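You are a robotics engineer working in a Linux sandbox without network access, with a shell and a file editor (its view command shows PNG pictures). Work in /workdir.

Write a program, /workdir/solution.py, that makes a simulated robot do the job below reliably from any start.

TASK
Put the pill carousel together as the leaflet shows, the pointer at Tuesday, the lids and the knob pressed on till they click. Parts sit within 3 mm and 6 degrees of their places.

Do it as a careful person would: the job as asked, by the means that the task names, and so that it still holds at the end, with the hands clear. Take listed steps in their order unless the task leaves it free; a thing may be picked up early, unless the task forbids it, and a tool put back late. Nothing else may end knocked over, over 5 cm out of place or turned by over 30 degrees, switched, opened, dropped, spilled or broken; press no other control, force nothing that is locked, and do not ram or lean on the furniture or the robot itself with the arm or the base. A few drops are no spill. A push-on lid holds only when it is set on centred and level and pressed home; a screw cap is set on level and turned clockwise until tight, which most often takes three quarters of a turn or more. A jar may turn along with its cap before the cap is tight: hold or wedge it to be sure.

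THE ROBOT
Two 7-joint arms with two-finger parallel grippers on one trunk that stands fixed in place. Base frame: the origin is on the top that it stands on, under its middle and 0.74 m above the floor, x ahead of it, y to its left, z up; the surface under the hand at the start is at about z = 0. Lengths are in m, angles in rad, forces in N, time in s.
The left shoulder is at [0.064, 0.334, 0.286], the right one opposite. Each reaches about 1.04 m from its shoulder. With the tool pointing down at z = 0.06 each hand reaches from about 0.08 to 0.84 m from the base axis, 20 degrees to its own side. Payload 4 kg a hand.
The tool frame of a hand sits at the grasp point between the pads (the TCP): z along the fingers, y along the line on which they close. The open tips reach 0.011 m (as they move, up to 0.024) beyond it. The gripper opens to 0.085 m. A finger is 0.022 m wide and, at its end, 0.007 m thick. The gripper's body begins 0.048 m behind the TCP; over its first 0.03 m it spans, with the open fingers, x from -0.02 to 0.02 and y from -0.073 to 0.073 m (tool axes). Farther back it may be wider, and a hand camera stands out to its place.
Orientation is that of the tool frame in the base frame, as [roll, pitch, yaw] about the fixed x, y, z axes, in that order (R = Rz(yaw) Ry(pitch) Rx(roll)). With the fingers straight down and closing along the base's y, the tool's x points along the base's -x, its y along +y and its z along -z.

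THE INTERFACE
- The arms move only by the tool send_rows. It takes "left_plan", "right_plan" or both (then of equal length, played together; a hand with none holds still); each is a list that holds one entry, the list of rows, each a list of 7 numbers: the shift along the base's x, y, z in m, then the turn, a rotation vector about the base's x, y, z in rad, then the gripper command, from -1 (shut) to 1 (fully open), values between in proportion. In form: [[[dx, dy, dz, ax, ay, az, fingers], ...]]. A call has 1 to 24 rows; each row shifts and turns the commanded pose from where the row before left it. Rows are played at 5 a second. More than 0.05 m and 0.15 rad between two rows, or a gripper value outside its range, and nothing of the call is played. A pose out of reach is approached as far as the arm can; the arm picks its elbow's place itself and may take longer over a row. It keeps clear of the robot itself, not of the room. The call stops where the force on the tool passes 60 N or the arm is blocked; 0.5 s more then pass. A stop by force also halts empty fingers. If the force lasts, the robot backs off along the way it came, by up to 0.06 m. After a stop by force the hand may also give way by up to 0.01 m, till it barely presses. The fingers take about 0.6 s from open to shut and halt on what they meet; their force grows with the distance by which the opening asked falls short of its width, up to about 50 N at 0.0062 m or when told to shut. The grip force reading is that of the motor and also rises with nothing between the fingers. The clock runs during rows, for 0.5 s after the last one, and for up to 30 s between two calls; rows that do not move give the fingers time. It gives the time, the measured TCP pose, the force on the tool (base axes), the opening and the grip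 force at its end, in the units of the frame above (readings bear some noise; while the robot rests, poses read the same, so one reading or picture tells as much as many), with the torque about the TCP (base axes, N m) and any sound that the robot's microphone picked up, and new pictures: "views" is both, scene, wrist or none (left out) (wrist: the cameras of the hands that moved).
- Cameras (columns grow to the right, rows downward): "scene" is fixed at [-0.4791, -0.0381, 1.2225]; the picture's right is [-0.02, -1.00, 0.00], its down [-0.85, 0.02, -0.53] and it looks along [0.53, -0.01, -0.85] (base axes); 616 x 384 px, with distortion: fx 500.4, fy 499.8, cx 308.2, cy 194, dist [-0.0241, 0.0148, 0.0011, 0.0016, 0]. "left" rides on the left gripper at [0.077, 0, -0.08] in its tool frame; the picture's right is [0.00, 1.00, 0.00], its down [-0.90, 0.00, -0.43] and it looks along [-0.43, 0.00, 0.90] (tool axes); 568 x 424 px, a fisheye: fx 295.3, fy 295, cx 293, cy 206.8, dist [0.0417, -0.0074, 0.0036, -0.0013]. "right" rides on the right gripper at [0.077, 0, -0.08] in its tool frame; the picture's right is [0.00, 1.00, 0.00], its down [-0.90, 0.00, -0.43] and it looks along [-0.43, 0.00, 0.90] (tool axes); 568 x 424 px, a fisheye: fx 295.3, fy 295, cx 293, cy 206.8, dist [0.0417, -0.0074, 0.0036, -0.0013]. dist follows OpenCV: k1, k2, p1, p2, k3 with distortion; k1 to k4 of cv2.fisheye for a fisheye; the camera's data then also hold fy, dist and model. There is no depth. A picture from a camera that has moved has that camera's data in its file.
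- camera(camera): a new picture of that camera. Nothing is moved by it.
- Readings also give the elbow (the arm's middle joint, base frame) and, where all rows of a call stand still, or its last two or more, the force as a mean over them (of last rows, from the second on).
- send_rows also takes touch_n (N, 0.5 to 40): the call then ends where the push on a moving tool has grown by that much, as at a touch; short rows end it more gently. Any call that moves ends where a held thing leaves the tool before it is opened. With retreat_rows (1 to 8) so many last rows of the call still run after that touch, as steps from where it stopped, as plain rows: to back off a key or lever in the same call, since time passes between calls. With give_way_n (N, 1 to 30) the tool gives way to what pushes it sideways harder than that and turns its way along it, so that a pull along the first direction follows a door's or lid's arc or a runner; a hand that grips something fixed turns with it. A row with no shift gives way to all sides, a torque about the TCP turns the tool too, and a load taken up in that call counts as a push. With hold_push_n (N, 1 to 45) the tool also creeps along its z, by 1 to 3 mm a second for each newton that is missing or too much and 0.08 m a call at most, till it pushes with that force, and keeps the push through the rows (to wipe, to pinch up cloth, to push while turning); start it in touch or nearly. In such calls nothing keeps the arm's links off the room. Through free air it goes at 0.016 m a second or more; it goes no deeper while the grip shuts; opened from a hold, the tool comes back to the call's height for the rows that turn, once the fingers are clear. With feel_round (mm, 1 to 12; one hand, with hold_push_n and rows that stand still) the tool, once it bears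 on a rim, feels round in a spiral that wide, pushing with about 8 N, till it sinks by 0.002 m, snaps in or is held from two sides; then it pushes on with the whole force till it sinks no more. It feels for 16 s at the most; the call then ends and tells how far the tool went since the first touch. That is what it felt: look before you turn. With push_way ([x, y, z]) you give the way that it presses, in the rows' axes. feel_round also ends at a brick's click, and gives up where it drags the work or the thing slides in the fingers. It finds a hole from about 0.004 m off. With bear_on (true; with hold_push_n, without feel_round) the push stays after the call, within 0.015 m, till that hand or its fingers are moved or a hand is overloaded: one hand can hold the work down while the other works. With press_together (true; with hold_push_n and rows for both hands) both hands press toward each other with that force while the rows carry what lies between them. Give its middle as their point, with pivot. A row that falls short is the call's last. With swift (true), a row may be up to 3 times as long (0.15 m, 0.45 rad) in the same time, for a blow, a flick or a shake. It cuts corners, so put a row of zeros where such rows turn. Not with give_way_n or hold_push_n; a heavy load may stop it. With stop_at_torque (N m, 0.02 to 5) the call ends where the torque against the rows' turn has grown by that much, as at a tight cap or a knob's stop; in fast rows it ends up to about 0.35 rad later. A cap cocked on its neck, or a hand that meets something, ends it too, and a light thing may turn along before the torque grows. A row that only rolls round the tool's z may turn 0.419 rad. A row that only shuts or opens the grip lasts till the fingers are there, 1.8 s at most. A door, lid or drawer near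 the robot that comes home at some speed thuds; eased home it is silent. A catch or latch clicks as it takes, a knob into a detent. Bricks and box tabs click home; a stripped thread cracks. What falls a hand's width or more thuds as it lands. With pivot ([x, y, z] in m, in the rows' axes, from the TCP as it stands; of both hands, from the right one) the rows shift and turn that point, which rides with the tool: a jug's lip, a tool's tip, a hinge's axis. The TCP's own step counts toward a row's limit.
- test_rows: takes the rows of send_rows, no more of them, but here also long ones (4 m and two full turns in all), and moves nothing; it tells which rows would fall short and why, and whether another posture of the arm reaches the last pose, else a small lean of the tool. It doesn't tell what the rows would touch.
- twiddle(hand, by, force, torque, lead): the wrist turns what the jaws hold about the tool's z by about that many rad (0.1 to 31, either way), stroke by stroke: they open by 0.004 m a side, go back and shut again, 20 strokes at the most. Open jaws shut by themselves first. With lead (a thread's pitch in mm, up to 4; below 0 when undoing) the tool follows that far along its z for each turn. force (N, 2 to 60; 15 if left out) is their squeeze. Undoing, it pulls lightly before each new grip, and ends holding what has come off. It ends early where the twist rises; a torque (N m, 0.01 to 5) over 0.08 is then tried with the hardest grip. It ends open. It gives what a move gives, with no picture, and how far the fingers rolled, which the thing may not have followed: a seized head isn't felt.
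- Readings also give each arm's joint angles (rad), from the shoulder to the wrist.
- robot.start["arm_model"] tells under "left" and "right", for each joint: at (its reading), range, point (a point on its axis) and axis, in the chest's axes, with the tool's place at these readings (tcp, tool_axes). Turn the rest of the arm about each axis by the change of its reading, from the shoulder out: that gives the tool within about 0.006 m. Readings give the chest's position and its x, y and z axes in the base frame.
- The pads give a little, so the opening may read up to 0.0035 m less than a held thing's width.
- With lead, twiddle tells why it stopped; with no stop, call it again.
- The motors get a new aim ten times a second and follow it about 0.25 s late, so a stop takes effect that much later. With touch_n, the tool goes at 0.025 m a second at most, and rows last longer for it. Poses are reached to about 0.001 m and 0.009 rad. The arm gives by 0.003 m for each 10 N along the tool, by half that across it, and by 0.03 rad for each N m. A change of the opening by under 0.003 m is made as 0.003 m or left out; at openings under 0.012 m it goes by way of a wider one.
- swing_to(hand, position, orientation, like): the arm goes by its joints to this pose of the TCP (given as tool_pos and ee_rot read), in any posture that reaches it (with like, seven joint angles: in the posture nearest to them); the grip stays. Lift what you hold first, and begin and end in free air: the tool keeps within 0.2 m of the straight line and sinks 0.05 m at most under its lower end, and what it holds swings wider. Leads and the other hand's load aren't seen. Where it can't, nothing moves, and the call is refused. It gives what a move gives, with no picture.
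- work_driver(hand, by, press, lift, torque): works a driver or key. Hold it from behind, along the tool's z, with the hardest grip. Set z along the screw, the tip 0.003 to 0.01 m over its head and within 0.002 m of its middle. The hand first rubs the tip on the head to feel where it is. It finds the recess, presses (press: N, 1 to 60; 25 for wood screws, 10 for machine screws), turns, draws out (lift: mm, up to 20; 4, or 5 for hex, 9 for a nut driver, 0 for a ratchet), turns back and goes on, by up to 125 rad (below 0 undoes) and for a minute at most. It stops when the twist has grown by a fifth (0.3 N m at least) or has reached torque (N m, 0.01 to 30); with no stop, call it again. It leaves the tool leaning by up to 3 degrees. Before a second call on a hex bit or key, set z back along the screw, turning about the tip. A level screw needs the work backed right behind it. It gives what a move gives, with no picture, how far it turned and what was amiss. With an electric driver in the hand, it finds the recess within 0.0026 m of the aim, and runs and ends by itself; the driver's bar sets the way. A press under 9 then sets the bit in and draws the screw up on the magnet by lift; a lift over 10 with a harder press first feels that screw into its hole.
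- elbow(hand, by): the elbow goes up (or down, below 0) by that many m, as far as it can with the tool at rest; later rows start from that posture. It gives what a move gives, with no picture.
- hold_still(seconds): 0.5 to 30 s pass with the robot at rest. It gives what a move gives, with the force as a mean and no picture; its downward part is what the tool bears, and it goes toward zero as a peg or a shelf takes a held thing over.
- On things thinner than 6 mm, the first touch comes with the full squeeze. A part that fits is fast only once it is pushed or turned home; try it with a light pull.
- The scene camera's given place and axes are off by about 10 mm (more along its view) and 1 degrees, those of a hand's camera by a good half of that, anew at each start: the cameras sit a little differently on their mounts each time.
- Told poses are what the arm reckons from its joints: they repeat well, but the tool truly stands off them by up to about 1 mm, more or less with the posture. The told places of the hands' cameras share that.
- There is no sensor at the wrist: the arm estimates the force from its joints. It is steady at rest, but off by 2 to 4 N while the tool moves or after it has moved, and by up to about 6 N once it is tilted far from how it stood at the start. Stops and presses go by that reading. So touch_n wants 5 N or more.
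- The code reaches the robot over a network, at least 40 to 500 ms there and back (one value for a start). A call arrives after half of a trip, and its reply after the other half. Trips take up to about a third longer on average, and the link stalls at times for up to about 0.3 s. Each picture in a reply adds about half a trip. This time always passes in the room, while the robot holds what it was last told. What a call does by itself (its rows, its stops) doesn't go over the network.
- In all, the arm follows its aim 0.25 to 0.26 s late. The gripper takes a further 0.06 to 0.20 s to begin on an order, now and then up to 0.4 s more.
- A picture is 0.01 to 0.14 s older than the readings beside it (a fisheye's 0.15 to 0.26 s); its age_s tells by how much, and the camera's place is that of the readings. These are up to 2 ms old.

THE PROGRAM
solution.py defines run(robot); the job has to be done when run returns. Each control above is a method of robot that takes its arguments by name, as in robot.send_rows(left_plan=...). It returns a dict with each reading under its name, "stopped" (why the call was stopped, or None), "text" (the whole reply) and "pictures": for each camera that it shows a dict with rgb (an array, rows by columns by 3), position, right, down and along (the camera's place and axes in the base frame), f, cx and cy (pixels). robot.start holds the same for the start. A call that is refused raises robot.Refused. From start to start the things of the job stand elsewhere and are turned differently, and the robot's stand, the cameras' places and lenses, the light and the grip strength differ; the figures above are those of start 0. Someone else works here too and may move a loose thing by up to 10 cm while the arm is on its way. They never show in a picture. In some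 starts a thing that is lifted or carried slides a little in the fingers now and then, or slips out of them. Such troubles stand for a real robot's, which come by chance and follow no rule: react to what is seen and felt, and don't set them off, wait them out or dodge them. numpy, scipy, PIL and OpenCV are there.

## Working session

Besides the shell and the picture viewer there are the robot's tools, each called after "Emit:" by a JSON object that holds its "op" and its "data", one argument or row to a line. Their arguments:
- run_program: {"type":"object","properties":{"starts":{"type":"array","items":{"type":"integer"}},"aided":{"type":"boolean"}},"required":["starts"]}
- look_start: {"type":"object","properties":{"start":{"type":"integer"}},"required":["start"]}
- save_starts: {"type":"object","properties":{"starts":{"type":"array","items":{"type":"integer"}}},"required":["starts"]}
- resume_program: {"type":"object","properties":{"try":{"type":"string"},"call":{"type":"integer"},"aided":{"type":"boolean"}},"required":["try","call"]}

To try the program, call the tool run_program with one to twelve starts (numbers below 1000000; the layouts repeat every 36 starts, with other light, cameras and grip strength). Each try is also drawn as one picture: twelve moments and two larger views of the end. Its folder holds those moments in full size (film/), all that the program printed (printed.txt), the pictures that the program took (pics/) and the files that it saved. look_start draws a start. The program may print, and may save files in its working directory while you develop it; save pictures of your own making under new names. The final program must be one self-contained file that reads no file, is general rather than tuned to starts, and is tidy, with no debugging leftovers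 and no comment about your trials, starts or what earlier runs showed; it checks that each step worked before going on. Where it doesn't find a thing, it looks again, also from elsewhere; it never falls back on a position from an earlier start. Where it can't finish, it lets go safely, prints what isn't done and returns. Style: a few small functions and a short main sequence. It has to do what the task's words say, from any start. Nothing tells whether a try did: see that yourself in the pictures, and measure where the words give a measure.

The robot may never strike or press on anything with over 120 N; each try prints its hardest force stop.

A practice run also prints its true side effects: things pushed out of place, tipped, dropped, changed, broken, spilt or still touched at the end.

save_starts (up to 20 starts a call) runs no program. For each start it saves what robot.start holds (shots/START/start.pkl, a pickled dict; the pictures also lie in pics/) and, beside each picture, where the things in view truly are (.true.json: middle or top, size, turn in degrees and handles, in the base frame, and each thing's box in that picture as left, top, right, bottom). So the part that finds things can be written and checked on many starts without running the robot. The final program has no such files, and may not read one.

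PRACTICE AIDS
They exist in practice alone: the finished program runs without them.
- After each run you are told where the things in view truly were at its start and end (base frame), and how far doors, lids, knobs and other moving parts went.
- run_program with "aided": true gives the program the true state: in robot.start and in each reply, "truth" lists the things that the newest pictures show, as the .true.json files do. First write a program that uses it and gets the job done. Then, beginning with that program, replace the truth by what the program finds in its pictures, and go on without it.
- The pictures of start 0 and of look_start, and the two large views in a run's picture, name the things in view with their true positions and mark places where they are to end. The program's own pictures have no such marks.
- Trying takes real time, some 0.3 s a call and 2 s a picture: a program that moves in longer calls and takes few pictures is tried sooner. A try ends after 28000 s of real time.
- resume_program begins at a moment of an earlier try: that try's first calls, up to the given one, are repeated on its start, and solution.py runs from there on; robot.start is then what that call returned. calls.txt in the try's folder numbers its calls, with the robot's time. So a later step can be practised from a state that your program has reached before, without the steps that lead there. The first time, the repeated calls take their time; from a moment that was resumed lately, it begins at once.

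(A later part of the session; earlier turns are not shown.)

```bash
cd /workdir && cat src/p3.py
```

```text
# ------------------------------------------------------------------ what is where

SHOULDERS = {"left": np.array([0.06, 0.33, 0.286]), "right": np.array([0.06, -0.33, 0.286])}
ROBOT_SOLIDS = np.array(  # the arms' feet and the camera mast, as cylinders (x, y, radius, low, high)
    [(*at[:2], radius, low, high) for at in SHOULDERS.values()
     for radius, low, high in ((0.05, 0, 0.24), (0.075, 0.24, 0.34))]
    + [(0, 0, 0.052, 0, 0.05), (0, 0, 0.04, 0, 0.09)]
    + [(x, 0, 0.034, 0.08, 0.125) for x in (-0.09, -0.06, -0.03, 0, 0.02, 0.045)]
    + [(-0.012 - 0.107 * z, 0, 0.028, z, z + 0.2) for z in (0.12, 0.32, 0.52)])
YAWS = np.radians(np.arange(0, 360, 15))
TUMBLES = [Rotation.from_euler("xz", [(tilt, yaw) for yaw in range(first, first + span, 15)], True).as_matrix()
           for tilt, first, span in [(tilt, 0, 360) for tilt in (0, 30, 60, 120, 150, 180)] + [(90, yaw, 60) for yaw in range(0, 360, 60)]]


Grip = namedtuple("Grip", "point yaws width")


def centroid(contour):
    m = cv2.moments(contour)
    return np.array([m["m10"], m["m01"]]) / (m["m00"] + 1e-9)


def patches(view):
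    """The patches that stand out from the table: the parts that each could be, and its convex outline."""
    def cleaned(mask):
        return cv2.morphologyEx(mask.astype(np.uint8), cv2.MORPH_OPEN, np.ones((3, 3), np.uint8))

    white = cleaned(view.mask("white") & (view.smooth.min(2) > 0.85))
    free = cleaned(view.mask("table") + view.gripper == 0) > white
    labels = np.max([cleaned(view.mask(day)) * (i + 1) for i, day in enumerate(DAYS)], 0)
    for _ in range(10):
        labels = np.where(free & (labels == 0), cv2.dilate(labels, None), labels)
    groups = [(labels == i + 1, [("pot", day), ("lid", day)]) for i, day in enumerate(DAYS)]
    groups += [(white, [("knob", "white")]), (free & (labels == 0), [("column", "grey"), ("pointer", "black")])]
    taken = np.zeros_like(view.gripper)
    for mask, parts in groups:
        for contour in cv2.findContours(np.uint8(mask > taken), cv2.RETR_EXTERNAL, cv2.CHAIN_APPROX_SIMPLE)[0]:
            if 80 < cv2.contourArea(contour) < 20000:
                hull = cv2.convexHull(contour)
                if len(parts) == 2 and cv2.contourArea(contour) > 0.5 * cv2.contourArea(hull):
                    cv2.fillConvexPoly(taken, hull, 1)
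                yield parts, hull.astype(np.float32)


def shade_of(view, patch):
    """How bright a patch is against the table round it; None unless it lies on the table in full view."""
    filled = cv2.fillConvexPoly(np.zeros_like(view.gripper), patch.astype(np.int32), 1)
    around = cv2.dilate(filled, None, iterations=6) > cv2.dilate(filled, None, iterations=2)
    table, inside = around & view.table, cv2.erode(filled, None, iterations=2) > 0
    cut_off = (patch < 2).any() or (patch > view.size - 3).any() or view.gripper[around].mean() > 0.1
    if cut_off or table.sum() < 0.45 * around.sum() or not inside.any():
        return None
    return np.median(view.smooth[inside].max(1)) / np.median(view.smooth[table].max(1))


def explain(view, patch, shade, kind, colour):
    """How well this part, standing on the table, explains a patch; and its place and axes."""
    cloud, height = corners_of(shape_of(kind, colour)), KINDS[kind].height / 2
    middle = view.on_plane(centroid(patch), height)[0]
    guesses = [(0.0, cloud)]
    if kind == "pointer":
        guesses = [(yaw, cloud @ spin(yaw).T) for yaw in np.arange(0, 2 * np.pi, 0.2)]
    if kind == "column":  # its side takes on the table's colour
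        guesses.append((0.0, cloud[cloud[:, 2] > 0]))
    answers = []
    for yaw, points in guesses:
        place = middle * (1, 1, 0)
        for _ in range(4):
            model = cv2.convexHull(view.pixels(points + place).astype(np.float32))
            place = place + middle - view.on_plane(centroid(model), height)[0]
        shared = cv2.intersectConvexConvex(model, patch)[0]
        answers.append((shared / (cv2.contourArea(model) + cv2.contourArea(patch) - shared), place, yaw))
    overlap, place, yaw = max(answers, key=lambda answer: answer[0])
    odd = np.log(shade / SHADES[colour] / (0.56 if kind == "pot" else 1)) / (0.15 if kind in ("lid", "knob") else 0.3)
    return overlap - 0.05 * (max(odd, -1.2) if kind == "pot" else odd) ** 2, place, spin(yaw), (kind, colour)


def settle(part, views, masks, solids, centre, turns):
    """Fits a part to pictures from a centre and the likeliest of each group of turns: the matches, centres and axes."""
    def under(centre, axes):
        return np.concatenate([mask[view.covered_by(centre + corners @ axes.T) > 0] for view, mask in zip(views, masks)])

    def model(x, axes):
        axes = Rotation.from_rotvec(x[3:]).as_matrix() @ axes
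        return [(view, shape, axes, x[:3] - axes @ middle) for view in views]

    shape, middle, answers = shape_of(*part, "fallen"), middle_of(*part), []
    corners = corners_of(shape) - middle
    for group in turns:
        start = max(group, key=lambda axes: np.sum(under(centre, axes) - 0.5))
        x, share = fit(lambda x: model(x, start), [*centre, 0, 0, 0], np.repeat([0.006, 0.3], 3), solids, (14, 7, 4, 2.5))
        axes = model(x, start)[0][2]
        in_sight = np.mean([view.read(view.gripper, view.pixels(x[:3]), 1) == 0 for view in views]) > 0.6
        answers.append((share * np.sqrt(under(x[:3], axes).mean()) if in_sight else 0, x[:3], axes))
    return answers


def top_votes(views, kind, middle, axes, solids):
    """Above zero if the end that the z axis points to is the top: a pot's dark hollow, a lid's lettered face."""
    votes, radius, ring = 0.0, KINDS[kind].radius, heading(np.arange(48) * np.pi / 24) @ axes.T
    for view, side in itertools.product(views, (1, -1)):
        end = middle + side * axes[:, 2] * KINDS[kind].height / 2
        facing = side * axes[:, 2] @ unit(view.eye - end)
        face = end + np.vstack([r * ring for r in np.arange(0.003, 0.0125, 0.0015)])
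        covered = hidden(face, view.eye, solids) | (view.read(view.gripper, view.pixels(face), 1) > 0)
        if facing > 0.3 and covered.mean() < 0.3:
            light = np.log(view.rgb.sum(2) + 0.05)
            rim, within = (np.median(view.read(light, view.pixels(end + (radius - r) * ring))) for r in (0.0012, 0.005))
            detail = cv2.GaussianBlur(light, (0, 0), 0.9) - cv2.GaussianBlur(light, (0, 0), 2.5)
            letters = view.read(detail, view.pixels(face[~covered])).std()
            mark = ramp(rim - within, 0.05, 0.45) if kind == "pot" else ramp(letters - (rim - within) / 4, 0.0, 0.07)
            log("mark", side, facing, mark)
            votes += side * facing * (mark - 0.5)
    return votes


class Thing:
    """A loose part: the place of its foot, its axes, and whether it stands on the table as it should."""

    def __init__(self, *sight):
        self.votes, self.sights = {}, {}
        if sight:
            self.note(100, *sight)

    def note(self, weight, place, axes, part):
        self.votes[part] = self.votes.get(part, 0) + weight
        if part not in self.sights or weight > 0.6 * self.sights[part][0]:
            self.sights[part] = weight, place, axes
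        self.part = self.kind, self.colour = max(self.votes, key=self.votes.get)
        _, self.place, self.axes = self.sights[self.part]
        self.upright = self.axes[2, 2] > 0.999
        self.fallen = not self.upright or self.place[2] > 0.004
        self.corners = self.place + corners_of(shape_of(*self.part, "fallen")) @ self.axes.T
        self.solid = cylinder_round(self.corners)

    def measure(self, view, solids):
        """Refines its place from its outline; tells whether that was found."""
        def model(x):
            return [(view, shape, spin(x[2]) @ self.axes, self.place + x * (1, 1, 0))]

        shape = shape_of(*self.part, "standing" if self.upright else "fallen")
        turn = 0.2 if self.kind == "pointer" or abs(self.axes[2, 2]) < 0.85 else 1e-6
        reaches, enough = ((6, 4, 2.5), 0.3) if self.fallen else ((20, 10, 5, 2.5), 0.45)
        x, share = fit(model, np.zeros(3), np.array([0.008, 0.008, turn]), solids, reaches)
        log("measure", self.place, x, share, tr(*self.part))
        if share > enough:
            self.note(max(10, self.sights[self.part][0]), model(x)[0][3], model(x)[0][2], self.part)
        return share > enough

    def gone(self, view):
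        spots = self.place + 0.009 * heading(np.arange(8) * np.pi / 4) + KINDS[self.kind].height * UP
        return not self.fallen and np.linalg.norm(self.place - view.eye) < 0.55 and view.shows("table", spots).all()

    def span(self, yaw, height):
        """The middle and the width of what lies between the pads of a hand with this yaw that pinches at this height."""
        across = self.corners[self.corners[:, 2] > min(height, self.solid[4]) - 0.009] @ heading(yaw + np.pi / 2)
        return (across.min() + across.max()) / 2, np.ptp(across)

    def grips(self):
        """The points on which the pads may close, best first, each with the hand's yaws and the width there."""
        (nose, _, up), kind = self.axes.T, KINDS[self.kind]
        middle, grips = np.array([*self.solid[:2], np.mean(self.solid[3:])]), []
        if self.upright:
            along = bearing_of(nose) + np.radians([0, 20, -20, 180, 160, 200])
            return [Grip(self.place + (kind.grip + 0.008) * UP, along if self.kind == "pointer" else YAWS, 2 * kind.radius)]
        if abs(up[2]) > 0.85 and self.kind != "pointer":
            return [Grip(middle + higher * UP, YAWS, 2 * self.solid[2]) for higher in (0, 0.004)]
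        sides = bearing_of(up) + np.radians([0, 90] if abs(up[2]) < (0.6 if self.kind == "lid" else 0.25) else [0])
        for yaw, higher, aside in itertools.product(sides, (0, 0.2, 0.55), (0, 0.007, -0.007)):
            point, closing = middle + higher * (middle[2] - self.solid[3]) * UP + aside * heading(yaw), heading(yaw + np.pi / 2)
            centre, width = self.span(yaw, point[2])
            grips.append(Grip(point + (centre - point @ closing) * closing, yaw + np.array([0, np.pi]), width))
        return grips


class World:
    """The leaflet, the base (x, y, direction of Tuesday), the loose parts and those already fitted."""

    def __init__(self, leaflet=None):
        self.leaflet, self.base, self.loose, self.fitted = leaflet, None, [], []

    def seat_of(self, kind, colour):
        offset = ring_offset(colour, self.base[2]) if colour in DAYS else 0
        return np.array([*self.base[:2], KINDS[kind].seat]) + offset

    def over_base(self, points):
        return np.linalg.norm(points[..., :2] - self.base[:2], axis=-1) < DISC_RADIUS + 0.02

    def carousel_solids(self):
        if self.base is None:
            return []
        solids = [(*self.base[:2], 0.005, 0, AXLE_TOP)]
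        for kind, colour in self.fitted:
            x, y, z = self.seat_of(kind, colour)
            solids.append((x, y, KINDS[kind].radius, z, z + KINDS[kind].height))
        return solids

    def solids(self, but=()):
        solids = [*ROBOT_SOLIDS, *self.carousel_solids(), *(thing.solid for thing in self.loose if thing not in but)]
        if self.base is not None:
            solids += [(*self.base[:2], DISC_RADIUS, 0, DISC_TOP)]
            solids += [(*self.seat_of("pot", day)[:2], 0.0221, 0, RING_TOP) for day in DAYS]
        return np.array(solids)

    def leaflet_gap(self, points):
        """Distance to the leaflet on its stand, or to the walls round it."""
        x, y, z = np.moveaxis((points - self.leaflet * (1, 1, 0)) @ spin(self.leaflet[2]), -1, 0)
        front = (z * LEAFLET_BACK - x * LEAFLET_TOP) / np.hypot(LEAFLET_BACK, LEAFLET_TOP)
        stand = np.maximum(np.maximum(front, z - LEAFLET_TOP), abs(y) - LEAFLET_HALF)
        return np.minimum(stand - 0.006, np.minimum(WALL_BEHIND_LEAFLET - x, WALL_BESIDE_LEAFLET - abs(y)))

    def gap(self, centres, radii=0.0, but=()):
        """Room between sets of spheres and all that is known."""
        x, y, radius, low, high = self.solids(but).T
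        across = np.hypot(centres[..., 0, None] - x, centres[..., 1, None] - y) - radius
        along = np.maximum(low - centres[..., 2, None], centres[..., 2, None] - high)
        apart = np.hypot(np.maximum(across, 0), np.maximum(along, 0)) + np.minimum(np.maximum(across, along), 0)
        return (np.minimum(apart.min(-1), self.leaflet_gap(centres)) - radii).min(-1)

    def find(self, part):
        things = [thing for thing in self.loose if thing.part == part]
        return max(things, key=lambda thing: thing.votes[part], default=None)

    def forget(self, part):
        self.loose = [thing for thing in self.loose if thing.part != part]

    def add(self, thing):
        self.loose = [t for t in self.loose if t.colour != thing.colour or np.linalg.norm(t.place - thing.place) > 0.02] + [thing]
        return thing

    def seated(self, part):
        return Thing(self.seat_of(*part), spin(self.base[2]), part)

    def is_home(self, thing):
        off, turn = thing.place - self.seat_of(*thing.part), wrap(bearing_of(thing.axes[:, 0]) - self.base[2])
        return thing.upright and np.hypot(*off[:2]) < 0.004 and abs(off[2]) < 0.005 and (thing.kind != "pointer" or abs(turn) < 0.06)

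    def sights(self, view):
        """The patches that lie on the table in full view: what each could be, its outline, place and shade."""
        for parts, patch in patches(view):
            spot = view.on_plane(centroid(patch), 0.01)[0]
            on_leaflet = self.leaflet_gap(np.linspace(spot, view.eye, 50)[:40]).min() < -0.004
            shade = np.linalg.norm(spot - view.eye) < 0.6 and not on_leaflet and shade_of(view, patch)
            if shade:
                yield parts, patch, spot, shade

    def note_parts(self, view):
        """Notes the parts that stand in a picture, and forgets those whose places show bare table."""
        standing, seen = [thing for thing in self.loose if not thing.fallen], []
        for parts, patch, spot, shade in self.sights(view):
            match, place, axes, part = max((explain(view, patch, shade, *part) for part in parts), key=lambda a: a[0])
            if match > 0.55 and self.gap(place[None] + 0.008 * UP, but=standing) > 0:
                same = [t for t in standing + seen if np.linalg.norm(t.place - place) < (0.045 if t.part == part else 0.022)]
                seen.append(same[0] if same else Thing())
                seen[-1].note((match - 0.5) / np.linalg.norm(spot - view.eye) ** 2, place, axes, part)
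        self.loose = list(dict.fromkeys(seen + [thing for thing in self.loose if not thing.gone(view)]))

    def strays(self, part, view):
        """The places of patches that could be this part and are no other that is known."""
        mask = self.unexplained(view, part[1])
        return [spot for parts, patch, spot, _ in self.sights(view) if part in parts
                and np.mean(mask[cv2.fillConvexPoly(np.zeros_like(view.gripper), np.int32(patch), 1) > 0] == 1) > 0.3]

    def unexplained(self, view, colour):
        """A mask of this colour, at half strength where the parts that are known account for it."""
        things = [thing for thing in self.loose if thing is self.find(thing.part)] + [*map(self.seated, self.fitted)]
        known = view.covered_by(corners_of(base_shape()[:1]) + (*self.base[:2], 0)) * np.uint8(colour == "white")
        for thing in sorted(things, key=lambda thing: -np.linalg.norm(thing.corners.mean(0) - view.eye)):
            known[view.covered_by(thing.corners) > 0] = thing.colour == colour
        mask = cv2.medianBlur(view.mask("dim"), 7) if colour == "grey" else view.mask(colour)
        mask = cv2.morphologyEx(mask, cv2.MORPH_CLOSE, None, iterations=3)
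        known |= cv2.morphologyEx(mask, cv2.MORPH_OPEN, None, iterations=32)
        return np.float32(np.where(cv2.dilate(known | view.gripper, None, iterations=3), 0.5 * (mask | view.gripper), mask))

    def at_rest(self, part, centre, axes):
        """From 0 to 1: how likely it is that a part lies so, on something and not in it."""
        corners = Thing(centre - axes @ middle_of(*part), axes, part).corners
        lowest, squarely = corners[:, 2].min(), abs(np.sin(2 * np.arccos(np.clip(axes[2, 2], -1, 1)))) < 0.3
        room = min(lowest, self.gap(corners)) if self.over_base(centre) else lowest
        at_seat = np.linalg.norm(centre - axes @ middle_of(*part) - self.seat_of(*part)) < 0.01
        clear = at_seat or self.gap(centre[None]) > 0.001
        return clear * ramp(room, 0.016, 0.005) * ramp(lowest, -0.012, -0.002) * (1 if squarely else 0.9)

    def find_fallen(self, part, views, spot):
        """Seeks a part that may lie any way up round a spot, in pictures from several sides: the match and the thing."""
        masks = [self.unexplained(view, part[1]) for view in views]
        solids = [solid for solid in self.solids() if solid[4] > RING_TOP]
        grid = np.mgrid[-0.15:0.15:0.005, -0.15:0.15:0.005, 0.005:0.085:0.005].reshape(3, -1).T + (*spot[:2], 0)
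        grid = grid[(self.gap(grid[:, None]) > 0) & (self.over_base(grid) | (grid[:, 2] < 0.027))]
        blobs = [cv2.GaussianBlur(mask, (0, 0), 9) - 0.7 * cv2.GaussianBlur(mask, (0, 0), 30) for mask in masks]
        votes = sum(view.read(blob, view.pixels(grid)) for view, blob in zip(views, blobs))
        found = settle(part, views, masks, solids, self.seat_of(*part) + middle_of(*part), [[np.eye(3)]])
        for _ in range(4 if len(grid) else 0):
            place = grid[votes.argmax()]
            votes[np.linalg.norm(grid - place, axis=1) < 0.03] = -1
            found += settle(part, views, masks, solids, place, TUMBLES)
        found = [(match * self.at_rest(part, centre, axes), centre, axes) for match, centre, axes in found]
        log("fallen", [(round(float(f[0]), 2), round(np.degrees(np.arccos(f[2][2, 2])))) for f in sorted(found, key=lambda f: -f[0])[:4]], tr(*part))
        match, centre, axes = max(found, key=lambda answer: answer[0])
        top = top_votes(views, part[0], centre, axes, solids) if part[0] in ("pot", "lid") else axes[2, 2]
        axes = axes * (1, -1, -1) if top < 0 and part[0] != "knob" else axes
        if abs(axes[2, 2]) > 0.975:
            axes = spin(bearing_of(axes[:, 0])) * (1, np.sign(axes[2, 2]), np.sign(axes[2, 2]))
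        place = centre - axes @ middle_of(*part)
        levels = np.array([0, DISC_TOP, RING_TOP, KINDS[part[0]].seat, 0.058, 0.062])
        if axes[2, 2] > 0.999 and abs(levels - place[2]).min() < 0.005:
            place[2] = levels[abs(levels - place[2]).argmin()]
        log("located", match, centre, axes[:, 2])
        return match, Thing(place, axes, part)

    def pointer_in(self, view):
        """The fitted pointer, turned as a picture shows it; or None."""
        part, seat = ("pointer", "black"), self.seat_of("pointer", "black")
        fits = [fit(lambda x: [(view, shape_of(*part), spin(x[2]), seat + x * (1, 1, 0))], [0, 0, self.base[2] + turn],
                    np.array([0.001, 0.001, 0.15]), self.carousel_solids(), (8, 4, 2.5)) for turn in np.arange(0, 6.2, 0.25)]
        x, share = max(fits, key=lambda answer: answer[1])
        log("pointer", x, share, sorted(round(float(f[1]), 2) for f in fits)[-5:])
        return Thing(seat, spin(x[2]), part) if share > 0.45 else None

    def shows_lid(self, view, day):
        return view.shows(day, self.seat_of("lid", day) + 0.018 * heading(YAWS) + KINDS["lid"].height * UP).mean() > 0.5

    def guess_base(self, view):
        """The rough place and turn of the base, from its white rim and its coloured rings; or None."""
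        grid = np.stack(np.meshgrid(np.arange(0.08, 0.56, 0.008), np.arange(-0.3, 0.36, 0.008), DISC_TOP), -1)
        grid, out = grid.reshape(-1, 1, 3), heading(np.arange(24) * np.pi / 12)
        votes = (view.shows("white", grid + 0.102 * out) & view.shows("table", grid + 0.122 * out)).sum(1)
        middle, yaws = grid[votes == votes.max()].mean((0, 1)), np.radians(np.arange(0, 360, 3))
        walls = np.vstack([radius * out + 0.01 * UP for radius in (0.018, 0.021)])
        hits = sum(view.shows(day, middle + ring_offset(day, yaws)[:, None] + walls).mean(1) for day in DAYS)
        return np.array([*middle[:2], yaws[hits.argmax()]]) if votes.max() >= 10 and hits.max() > 0.7 else None

    def note_base(self, view, held=()):
        """Measures the base where it was, or else where it seems to be now; tells whether it was found."""
        shape, known = base_shape(self.fitted), self.base
        for afresh in (False, True):
            self.base = self.guess_base(view) if afresh else known
            if self.base is not None:
                x, share = fit(lambda x: [(view, shape, spin(x[3]), x[:3])], np.insert(self.base, 2, 0),
                               np.array([0.005, 0.005, 0.002, 0.05]), [*self.carousel_solids(), *held],
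                               (16, 8, 4, 2.5) if afresh else (8, 4, 2.5))
                log("base", x, share)
                if share > 0.45:
                    self.base = x[[0, 1, 3]]
                    return True
        self.base = known
        return False
```

```bash
cd /workdir && cat src/p4.py
```

```text
# ------------------------------------------------------------------ moving
# A pose is (x, y, z, yaw, tilt): yaw is the side that the camera is on, and tilt swings the fingers toward it.

WRIST, CAMERA = 0.31, np.array([0.077, 0.0, -0.08])
ROW_SHIFT, ROW_TURN = 0.044, 0.13
MAST_BEARING = 1.95


class Trouble(Exception):
    """A step did not work out."""


def tool_axes(poses):
    return spin(poses[..., 3], -poses[..., 4]) * (1, -1, -1)


def poses_at(point, in_tool, yaws, tilts):
    """The poses, for all these yaws and tilts, that bring a point given in the tool frame to this point."""
    yaws, tilts = (a.ravel() for a in np.meshgrid(yaws, tilts))
    poses = np.c_[np.zeros((len(yaws), 3)), yaws, tilts]
    poses[:, :3] = point - tool_axes(poses) @ in_tool
    return poses


def shifted(pose, shift):
    return np.concatenate([pose[..., :3] + shift, pose[..., 3:]], -1)


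def backed(pose, distance):
    return shifted(pose, -distance * tool_axes(pose)[..., 2])


def line(*stops):
    """A path of straight stretches through these poses."""
    return np.vstack([stops[0], *(np.linspace(a, [*b[:3], a[3] + wrap(b[3] - a[3]), b[4]], 12)
                                  for a, b in zip(stops, stops[1:]))])


def paced(path, shift=ROW_SHIFT, most=999):
    """Poses along a path, about as far apart as a row may go."""
    path = np.c_[path[:, :3], np.unwrap(path[:, 3]), path[:, 4]]
    steps = np.diff(path, axis=0)
    cost = np.maximum(np.linalg.norm(steps[:, :3], axis=1) / shift, np.linalg.norm(steps[:, 3:], axis=1) / ROW_TURN)
    cost = np.r_[0, np.cumsum(cost + 1e-6)]
    marks = np.linspace(0, cost[-1], min(int(np.ceil(cost[-1])), most) + 1)[1:]
    return np.stack([np.interp(marks, cost, column) for column in path.T], 1)


def hand_spheres(opening):
    """The fingers, gripper, camera and wrist as spheres (x, y, z, radius) in the tool frame."""
    tip, pad = tip_reach(opening), opening / 2
    finger = [(x, pad + 0.004, tip - 0.004, 0.004) for x in (-0.007, 0, 0.007)]
    finger += [(x, pad + 0.006, tip - z, 0.006) for x in (-0.005, 0.005) for z in (0.012, 0.022)]
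    finger += [(0, pad + 0.011, tip - 0.035, 0.011), (0, pad + 0.016, tip - 0.055, 0.019), (0, 0.045, -0.07, 0.028)]
    body = [(0, 0, -0.075, 0.028), (0, 0, -0.12, 0.045), (0.08, 0, -0.095, 0.03), (0.045, 0, -0.12, 0.03),
            (0, 0, -0.18, 0.062), (0, 0, -0.25, 0.048), (0, 0, -WRIST, 0.055)]
    return np.array(finger + [(x, -y, z, r) for x, y, z, r in finger] + body)


class Hand:
    """One arm with its gripper and camera. All hands share the newest reply of the robot."""

    def __init__(self, name, robot, replies, world):
        self.name, self.robot, self.replies, self.world = name, robot, replies, world
        self.side, self.shoulder = (1 if name == "left" else -1), SHOULDERS[name]
        self.opening, self.load, self.parked, self.raised, self.clicked = 0.085, None, False, False, False
        self.mount, self.tint = np.zeros(6), None

    def reading(self, what):
        return np.array(self.replies[-1][f"{self.name}_{what}"])

    def frame(self):
        return self.reading("tool_pos"), Rotation.from_euler("xyz", self.reading("ee_rot")).as_matrix()

    def pose(self):
        tcp, axes = self.frame()
        yaw = np.arctan2(axes[0, 1], -axes[1, 1])
        return np.array([*tcp, yaw, np.arctan2(axes[:, 2] @ heading(yaw), -axes[2, 2])])

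    def view(self):
        view = View(self.replies[-1]["pictures"][self.name], self.tint, self.mount)
        view.hide_gripper(*self.frame(), self.reading("width"))
        self.tint = view.tint
        return view

    def look(self):
        self.send(still=2, views="wrist")
        return self.view()

    def polar(self, poses):
        """Bearing and distance of the wrist from the shoulder, height, yaw against that bearing, and tilt."""
        x, y, _ = np.moveaxis(backed(poses, WRIST)[..., :3] - self.shoulder, -1, 0)
        bearing = np.arctan2(y, x)
        return np.stack([bearing, np.hypot(x, y), poses[..., 2], wrap(poses[..., 3] - bearing), poses[..., 4]], -1)

    def unpolar(self, polar):
        bearing, distance, height, twist, tilt = np.moveaxis(polar, -1, 0)
        yaw = bearing + twist
        at = self.shoulder + distance[..., None] * heading(bearing) + WRIST * np.sin(tilt)[..., None] * heading(yaw)
        return np.stack([at[..., 0], at[..., 1], height, yaw, tilt], -1)

    def reaches(self, poses):
        stretch = np.linalg.norm(backed(poses, WRIST)[..., :3] - self.shoulder, axis=-1)
        bearing, distance, _, twist, _ = np.moveaxis(self.polar(poses), -1, 0)
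        return (stretch > 0.262) & (stretch < 0.69) & (distance > 0.19) & (abs(twist) < 2.8) & (abs(bearing) < 2.85)

    def elbows(self, poses):
        """Roughly where the elbow is in these poses."""
        bearing, distance, height, twist, tilt = self.polar(poses).T
        ahead = 0.77 * distance - 0.57 * (height + WRIST * np.cos(tilt)) + 0.12
        aside = -0.35 * np.sin(tilt) * np.sin(twist)
        return self.shoulder + ahead[:, None] * heading(bearing) + aside[:, None] * heading(bearing + np.pi / 2) + 0.35 * UP

    def spheres(self, opening=None, loaded=True):
        spheres = hand_spheres(self.opening if opening is None else opening)
        if loaded and self.load is not None:
            spheres = np.vstack([spheres, np.insert(self.load.corners()[::4], 3, 0, axis=1)])
        return spheres

    def gap(self, poses, opening=None, but=(), loaded=True):
        """Room round the hand, its load and the elbow in each of these poses."""
        spheres = self.spheres(opening, loaded)
        centres = poses[:, None, :3] + spheres[:, :3] @ tool_axes(poses).transpose(0, 2, 1)
        bulky = spheres[:, 3] > 0.018
        over_table = (centres[:, bulky, 2] - spheres[bulky, 3]).min(1)
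        from_walls = self.world.leaflet_gap(self.elbows(poses)) - 0.11
        return np.min([self.world.gap(centres, spheres[:, 3], but), over_table, from_walls], 0)

    def route(self, goal, height, bulge):
        """A path that rises to a height, swings round the shoulder with a bulge to one side, and comes down."""
        start = self.pose()
        tops = np.array([start, goal])
        tops[:, 2] = np.maximum(tops[:, 2], height)
        first, last = self.polar(tops)
        last_joint = -self.side * self.reading("joint angles")[6]
        first[3] = last_joint + wrap(first[3] - last_joint)
        stops = [first, last]
        if (self.side * first[0] < -MAST_BEARING) != (self.side * last[0] < -MAST_BEARING):  # pass it drawn in
            stops[1:1] = [np.array([bearing, 0.22, z, twist, 0]) for bearing, _, z, twist, _ in stops]
        swing = self.unpolar(np.vstack([np.linspace(a, b, 60 // (len(stops) - 1)) for a, b in zip(stops, stops[1:])]))
        aside = bulge * np.sin(np.linspace(0, np.pi, 60))[:, None] * heading(bearing_of(goal - start) + np.pi / 2)
        swing = shifted(swing, aside)
        return np.vstack([line(start, tops[0]), swing, line(tops[1], goal)]), not bulge or self.reaches(swing).all()

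    def routes(self, goal):
        """The best clear paths to a pose: low ones, and with a load those that skirt the carousel."""
        def cost(path):
            steps = np.linalg.norm(np.diff(path[:, :3], axis=0), axis=1)
            return steps.sum() + 4 * path[:, 2].max() + (4 * steps[self.world.over_base(path[1:])].sum() if self.load else 0)

        ends = np.array([self.pose(), goal])
        needed = min(0.012, self.gap(ends).min() - 0.003)
        heights = np.unique(np.maximum((0, 0.11, 0.135, 0.17, 0.23, 0.34), ends[:, 2].min()))
        ways = itertools.product(heights, (0, 0.07, -0.07, 0.14, -0.14) if self.load else (0,))
        paths = sorted((path for path, fine in (self.route(goal, *way) for way in ways) if fine), key=cost)
        return itertools.islice((path for path in paths if self.gap(path).min() > needed), 4)

    def rows(self, poses):
        tcp, axes = self.frame()
        frames = np.concatenate([axes[None], tool_axes(poses)])
        turns = Rotation.from_matrix(frames[1:] @ frames[:-1].transpose(0, 2, 1)).as_rotvec()
        shifts = np.diff(np.vstack([tcp, poses[:, :3]]), axis=0)
        return [[*row, self.finger_order()] for row in np.c_[shifts, turns].tolist()]

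    def finger_order(self):
        return float(np.clip(2 * self.opening / 0.085 - 1, -1, 1))

    def can_follow(self, path):
        reply = self.robot.test_rows(**{f"{self.name}_plan": [self.rows(paced(path, most=24))]})
        log("test", reply["text"][:200])
        return "fall short" not in reply["text"]

    def send(self, rows=(), still=0, **options):
        rows = list(rows) + [[0.0] * 6 + [self.finger_order()]] * still
        views = options.pop("views", "none")
        while rows:
            plan, rows = rows[:24], rows[24:]
            reply = self.robot.send_rows(**{f"{self.name}_plan": [plan]}, views="none" if rows else views, **options)
            self.replies[:] = [reply]
            self.clicked |= bool(re.search("heard:.*(snap|click)", reply["text"]))
            if reply["stopped"]:
                break
        return self.replies[-1]

    def follow(self, path, shift=ROW_SHIFT, **options):
        """Moves along a path that should be free: gently with a load, and in pieces while the elbow is near a wall."""
        poses, self.parked = paced(path, min(shift, 0.025) if self.load else shift), False
        while len(poses):
            count = int(max((self.world.leaflet_gap(self.reading("elbow")) - 0.1) / 0.015, 5))
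            piece, poses, self.raised = poses[:count], poses[count:], False
            reply = self.send(self.rows(piece), **options)
            if reply["stopped"] or np.linalg.norm(self.reading("tool_pos") - piece[-1, :3]) > 0.02:
                raise Trouble(f"the {self.name} hand did not get there: {reply['stopped'] or 'out of reach'}")
            if len(poses):
                self.raise_elbow()

    def move(self, *poses, **options):
        self.follow(line(self.pose(), *poses), **options)

    def line_up(self, pose):
        """Comes down to a pose in steps that trim away what the joints' friction leaves."""
        for step, height in enumerate((0.009, 0.005, 0.003, 0.001, 0.0)):
            self.move(shifted(pose, height * UP), still=1)
            if step and np.linalg.norm(self.reading("tool_pos")[:2] - pose[:2]) < 0.0004:
                break
        log("lined up", step, 1000 * (self.reading("tool_pos") - pose[:3]))

    def lower(self, height):
        """Goes straight down until the tool touches; tells how far over the given height that was."""
        way = self.reading("tool_pos")[2] - height + 0.005
        count = int(way / 0.003) + 1
        self.send([[0.0, 0.0, float(-way / count), 0.0, 0.0, 0.0, self.finger_order()]] * count, touch_n=7)
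        return self.reading("tool_pos")[2] - height

    def push(self, force, **options):
        self.send(still=4, hold_push_n=force, push_way=[0.0, 0.0, -1.0], **options)
        return self.reading("tool_pos")[2]

    def raise_elbow(self):
        """Brings an elbow that has swung out sideways back over the line from shoulder to wrist."""
        aside = (self.reading("elbow") - self.shoulder) @ heading(self.polar(self.pose())[0] + np.pi / 2)
        if abs(aside) > 0.06 and not self.raised:
            self.replies[:] = [self.robot.elbow(hand=self.name, by=0.2)]
            log("elbow", aside, (self.reading("elbow") - self.shoulder) @ heading(self.polar(self.pose())[0] + np.pi / 2), self.world.leaflet_gap(self.reading("elbow")))
        self.raised = True

    def set_fingers(self, opening):
        self.opening = opening
        self.send(still=3)

    def grip(self, width, doubt):
        """Closes the fingers step by step; tells whether they hold something of about this width."""
        for squeeze in np.arange(0.004, doubt + 0.005, 0.004):
            self.set_fingers(max(width - squeeze, 0))
            if self.holds():
                return abs(self.reading("width") - width) < doubt
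        return False

    def let_go(self, back):
        self.set_fingers(max(self.opening, self.reading("width") - 0.003) + 0.012)
        self.load = None
        self.move(backed(self.pose(), back), shift=0.03)

    def holds(self):
        return self.reading("gripper_force") > 5 and 0.0005 < self.reading("width") - self.opening < 0.009
```

```bash
cd /workdir && sed -n 1,270p src/p5.py
```

```text
# ------------------------------------------------------------------ the job

FIRST_LOOKS = {"left": [(0.42, 0.36), (0.18, 0.2)], "right": [(0.42, -0.3), (0.16, -0.17)]}
MORE_LOOKS = [(0.3, 0.03), (0.2, 0.5), (0.5, 0.5), (0.02, 0.17), (0.42, 0.03), (0.2, -0.5), (0.45, -0.5), (0.62, -0.3),
              (0.02, -0.17), (-0.1, -0.05), (-0.1, 0.05), (0.6, 0.33), (0.0, 0.48), (0.0, -0.48)]
ALL_LOOKS = MORE_LOOKS + FIRST_LOOKS["left"] + FIRST_LOOKS["right"]
STEPS = ([("column", "grey")] + [(kind, day) for kind in ("pot", "lid") for day in LEAFLET_ORDER]
         + [("pointer", "black"), ("knob", "white")])
TILTS, PUT_DOWN_TILTS = (0, 0.3, -0.3, 0.55, -0.55, 0.8, 1.05, 1.3), (-0.55, 1.05)
HOVER = 0.07

Option = namedtuple("Option", "cost hand pose then width", defaults=[0])  # then: the poses that are to follow


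class Load:
    """A part in the fingers, with its foot and axes in the tool frame; exact if it was taken upright."""

    def __init__(self, thing, tcp, axes):
        self.part = self.kind, self.colour = thing.part
        self.exact, self.foot, self.axes = thing.upright, (thing.place - tcp) @ axes, axes.T @ thing.axes
        across = self.corners()[:, 1]
        self.foot[1] = 0 if self.exact else self.foot[1] - (across.min() + across.max()) / 2
        self.tilt = upright_tilt(self.axes[:, 2])

    def corners(self):
        return self.foot + corners_of(shape_of(*self.part, "fallen")) @ self.axes.T

    def nose(self):
        """Where it points, from the hand's yaw, when it is held upright."""
        return bearing_of(tool_axes(np.array([0, 0, 0, 0, self.tilt])) @ self.axes[:, 0])

    def thing(self, tcp, axes):
        return Thing(tcp + axes @ self.foot, axes @ self.axes, self.part)

    def measure(self, view, tcp, axes):
        """Finds how it sits in the fingers now. Its depth in them is kept unless it has clearly slid."""
        def model(x):
            return [(view, shape, axes @ self.axes @ spin(x[3]), tcp + axes @ x[:3])]

        shape, turn = shape_of(*self.part, "held"), 0.1 if self.kind == "pointer" else 1e-6
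        slid, kept = (fit(model, [*self.foot, 0], np.array([0.002, 0.001, depth, turn]), reaches=(12, 6, 3, 2.5))
                      for depth in (0.003, 0.0001))
        log("load", 1000 * self.foot, 1000 * (slid[0][:3] - self.foot), slid[1], 1000 * (kept[0][:3] - self.foot), kept[1], kept[0][3], true_load(self, tcp, axes))
        deeper = slid[0][2] - self.foot[2] > (0.005 if self.kind == "pot" else 0.0015)
        x, share = slid if slid[1] > kept[1] + (-0.05 if deeper else 0.2) else kept
        self.exact = share > 0.45
        if self.exact:
            self.foot, self.axes = x[:3], self.axes @ spin(x[3])
        return self.exact


def upright_tilt(up):
    """The hand's tilt at which a held part is upright, from the part's z axis in the tool frame."""
    return np.arctan2(up[..., 0], -up[..., 2])


def lean_left(thing, poses):
    """How far from upright a part that is taken in these poses can be put down again."""
    up = thing.axes[:, 2] @ tool_axes(poses)
    beyond = upright_tilt(up) - np.clip(upright_tilt(up), *PUT_DOWN_TILTS)
    return np.arccos(np.clip(np.cos(beyond) * np.hypot(up[:, 0], up[:, 2]), -1, 1))


def grasps(thing, grip, tilt):
    """Poses in which the pads pinch a part, higher up if the tips need that to stay over its foot."""
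    height = max(grip.point[2], thing.solid[3] + 0.002 + 0.011 * abs(np.sin(tilt)) + 0.008 * np.cos(tilt))
    return poses_at(np.array([*grip.point[:2], height]), (tip_reach(grip.width) - 0.008) * UP, grip.yaws, tilt)


def carry_heights(kind):
    return [height for height in (0.058, 0.074, 0.096) if height > KINDS[kind].mouth + 0.013]


def opening_for(thing, width):
    return width + (0.01 if thing.solid[3] > 0.008 else 0.016)


class Job:
    def __init__(self, robot):
        self.robot, self.replies, self.world = robot, [robot.start], World()
        self.hands = [Hand(name, robot, self.replies, self.world) for name in SHOULDERS]
        self.views = [hand.view() for hand in self.hands] + [View(robot.start["pictures"]["scene"])]
        self.world.leaflet = find_leaflet(self.views)
        self.failures, self.dice, self.last_place = 0, np.random.default_rng(0), None

    # ---- getting about

    def park(self, hand):
        hand.raise_elbow()
        twist = np.clip(hand.polar(hand.pose())[3], -1.6, 1.6)
        places = ((0.7, 0.3), (0.3, 0.28), (0.7, 0.22), (-0.2, 0.28), (0.2, 0.21), (-0.6, 0.28), (1.6, 0.25))
        spots = hand.unpolar(np.array([(hand.side * bearing, distance, 0.31, turn, 0)
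                                       for bearing, distance in places for turn in (twist, np.copysign(2.4, twist))]))
        for spot in spots[hand.gap(spots) > 0.015]:
            for path in hand.routes(spot):
                if hand.can_follow(path):
                    hand.follow(path)
                    hand.parked = True
                    return
        raise Trouble(f"the {hand.name} hand cannot get out of the way")

    def go(self, options):
        """Moves to the cheapest of these options that the arm can reach, and returns it."""
        for option in sorted(options, key=lambda option: option.cost)[:40]:
            hand = option.hand
            for other in self.hands:
                if other is not hand and not other.parked:
                    self.park(other)
            hand.raise_elbow()
            for path in hand.routes(option.pose):
                if hand.can_follow(np.vstack([path, line(option.pose, *option.then)])):
                    log("go", hand.name, option.cost, option.pose, path[:, 2].max())
                    hand.follow(path)
                    return option
        raise Trouble("there is no way to it")

    def effort(self, hand, poses):
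        """A cost for the way to these poses and for awkward postures there; varied after failures."""
        now, there = hand.polar(hand.pose()), hand.polar(poses)
        stretch = np.linalg.norm(backed(poses, WRIST)[:, :3] - hand.shoulder, axis=1)
        awkward = 0.5 * ramp(abs(there[:, 3]), 2.2, 2.8) + 0.4 * ramp(stretch, 0.3, 0.262) + 0.6 * ramp(stretch, 0.55, 0.69)
        awkward += 1.5 * (np.sin(there[:, 3]) * np.sin(there[:, 4])) ** 2
        variety = np.clip(self.failures - 1, 0, 2) * self.dice.random(len(poses))
        return 0.1 * abs(there - now)[:, [0, 3]].sum(1) + 0.2 * hand.parked + awkward + variety

    def options(self, hand, poses, costs, room):
        """Options for those of the poses that a hand reaches with this much room."""
        fine = hand.reaches(poses) & (hand.gap(poses) > room)
        return [Option(cost, hand, pose, []) for cost, pose in zip(costs[fine], poses[fine])]

    # ---- looking

    def picture_of(self, spot, hands=None, distance=0.38, unlike=()):
        """Takes a picture of what lies round a spot: from above, or from another side than some earlier views."""
        spot, options = np.array([*spot[:2], 0.01]), []
        if self.world.leaflet_gap(spot) < -0.04:
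            raise Trouble("that spot is out of sight")
        poses = poses_at(spot, CAMERA + distance * np.array([-0.2, 0, 0.98]), YAWS, (0.2, 0, 0.45, -0.25, -0.5, 0.8))
        eyes = poses[:, :3] + tool_axes(poses) @ CAMERA
        cost = 2.0 * (self.world.gap(np.linspace(spot, eyes, 20, axis=1)[:, 4:]) < 0.005)
        apart = [np.linalg.norm(unit(eyes - spot) - unit(view.eye - spot), axis=1) for view in unlike]
        cost += -5 * np.min(apart, 0) if unlike else 2 * abs(poses[:, 4] - 0.2)
        for hand in hands or self.hands:
            options += self.options(hand, poses, cost + self.effort(hand, poses), 0.02)
        return self.go(options).hand.look()

    def look_at(self, spot, hands=None):
        view = self.picture_of(spot, hands)
        if self.world.base is None or self.world.over_base(np.array(spot)):
            self.world.note_base(view)
        self.world.note_parts(view)
        self.views.append(view)

    def search(self, found, spots, hands=None):
        for spot in spots:
            if found():
                break
            with contextlib.suppress(Trouble):
                self.look_at(spot, hands)
        return found()

    def calibrate(self, hand):
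        """Finds how a camera sits on its mount, from pictures of the base with the hand turned several ways."""
        views, world = [], self.world
        way = 1 if hand.polar(hand.pose())[3] < 0 else -1
        for twist, aim in 2 * [(-2.2, (0.04, 0.04, 0.19)), (-0.75, (0.0, -0.035, 0.125)),
                               (0.75, (0.03, 0.035, 0.125)), (2.2, (0.01, -0.04, 0.19))]:
            poses = np.vstack([poses_at(np.array([*world.base[:2], up]), aim, YAWS, 0.0) for up in (0, 0.05, 0.11)])
            self.go(self.options(hand, poses, 2 * abs(hand.polar(poses)[:, 3] - way * twist) + 8 * poses[:, 2], 0.015))
            views.append(hand.look())
            guess = world.guess_base(views[-1])
            if guess is not None and np.linalg.norm(guess[:2] - world.base[:2]) > 0.025:
                world.base, views = guess, views[-1:]
            if len(views) == 4:
                break
        shape = base_shape()
        x, share = fit(lambda x: [(copy.copy(v).remount(x[:6]), shape, spin(x[8]), x[6:] * (1, 1, 0)) for v in views],
                       [*hand.mount, *world.base], np.array([0.005] * 3 + [0.008] * 3 + [0.01, 0.01, 0.1]),
                       world.carousel_solids(), (24, 12, 6, 3, 2.5))
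        log("calibrate", hand.name, x, share, tr("base", "carousel"))
        if share > 0.7:
            hand.mount, world.base = x[:6], x[6:]
        return share > 0.7

    def survey(self):
        """Finds the base, calibrates both cameras on it and notes where the parts are."""
        world = self.world
        for hand in self.hands:
            if not self.search(lambda: world.base is not None, ALL_LOOKS, [hand]):
                raise Trouble("the base is nowhere to be seen")
            for self.failures in range(5):
                with contextlib.suppress(Trouble):
                    if self.calibrate(hand):
                        break
                    self.look_at(world.base[:2], [hand])
            else:
                raise Trouble("the base cannot be measured")
            world.loose = [] if hand is self.hands[0] else world.loose
            self.search(lambda: False, FIRST_LOOKS[hand.name], [hand])
        self.search(lambda: all(map(world.find, STEPS)), MORE_LOOKS)
        world.leaflet = find_leaflet(self.views)

    def locate(self, part, spot):
        """Looks for a part round a spot from four sides, and again if it lies far from there: the match and the thing."""
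        for _ in range(2):
            views = []
            for _ in range(4):
                with contextlib.suppress(Trouble):
                    views.append(self.picture_of(spot, distance=0.24, unlike=views))
            if len(views) < 2:
                return 0, None
            if self.world.over_base(spot):
                self.world.note_base(views[0])
            dump("locate", self, part, spot, len(views))
            match, thing = self.world.find_fallen(part, views, spot)
            if match < 0.3 or np.linalg.norm(thing.place[:2] - spot[:2]) < 0.06:
                break
            spot = thing.place
        return match, thing

    def seek(self, part):
        """Finds a part that may lie any way up, from where it was last known; the poorer the match, the longer it looks."""
        near = self.last_place[:2]
        best = self.locate(part, near)
        for count, spot in enumerate([near, *sorted(ALL_LOOKS, key=lambda spot: np.linalg.norm(spot - near))]):
            if best[0] > max(0.55 - 0.04 * count, 0.3):
                return self.world.add(best[1])
            with contextlib.suppress(Trouble):
                for place in self.world.strays(part, self.picture_of(spot)):
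                    best = max(best, self.locate(part, place), key=lambda found: found[0]) if best[0] < 0.55 else best
        self.failures += 4
        raise Trouble("it is nowhere to be seen")

    # ---- taking

    def seat_poses(self, hand, part, yaws, tilt):
        """Poses in which a hand holds a part in its seat, the room round the fingers there, and which will do."""
        seated = self.world.seated(part)
        poses = grasps(seated, seated.grips()[0]._replace(yaws=yaws), tilt)
        but = [thing for thing in self.world.loose if thing.part == part]
        gap = hand.gap(poses, 2 * KINDS[part[0]].radius + 0.008, but, loaded=False)
        return poses, gap, hand.reaches(poses) & (gap > 0.001) & (abs(tilt) < 0.6)

    def grasp_options(self, thing, hands, tilts):
        """Ways to take a part: best with room to spare, and so that it can go straight to its seat or be stood up."""
        options, turn = [], self.world.base[2] - bearing_of(thing.axes[:, 0])
        room = 0.002 - 0.002 * thing.fallen * np.clip(self.failures - 2, 0, 3)
        grips = thing.grips()
        for grip, hand, tilt in itertools.product(grips, hands, tilts):
            poses, opening = grasps(thing, grip, tilt), opening_for(thing, grip.width)
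            gap = np.min([hand.gap(backed(poses, d), opening, [thing]) for d in (0, 0.02, 0.045, HOVER)], 0)
            cost = self.effort(hand, poses) + 3 * ramp(gap, 0.012, 0.0) + 2 * abs(tilt)
            if not thing.upright:
                cost += 5 * lean_left(thing, poses) + 60 * np.linalg.norm(grip.point - grips[0].point)
            elif thing.kind == "pointer":
                cost += 2.0 * ~self.seat_poses(hand, thing.part, grip.yaws + turn, tilt)[2]
            else:
                cost += 2.0 * ~self.seat_poses(hand, thing.part, YAWS, tilt)[2].any()
            fine = hand.reaches(poses) & (gap > room)
            options += [Option(c, hand, backed(pose, HOVER), [pose], grip.width) for c, pose in zip(cost[fine], poses[fine])]
        return options

    def approach(self, thing):
        """Brings a hand over a part and measures the part from there; returns the option for the grasp."""
        def distance(option):
            moved = thing.place - self.last_place
            return np.linalg.norm(option.pose[:3] - hover[:3] - moved) + 0.05 * abs(wrap(option.pose[3] - hover[3]))
```

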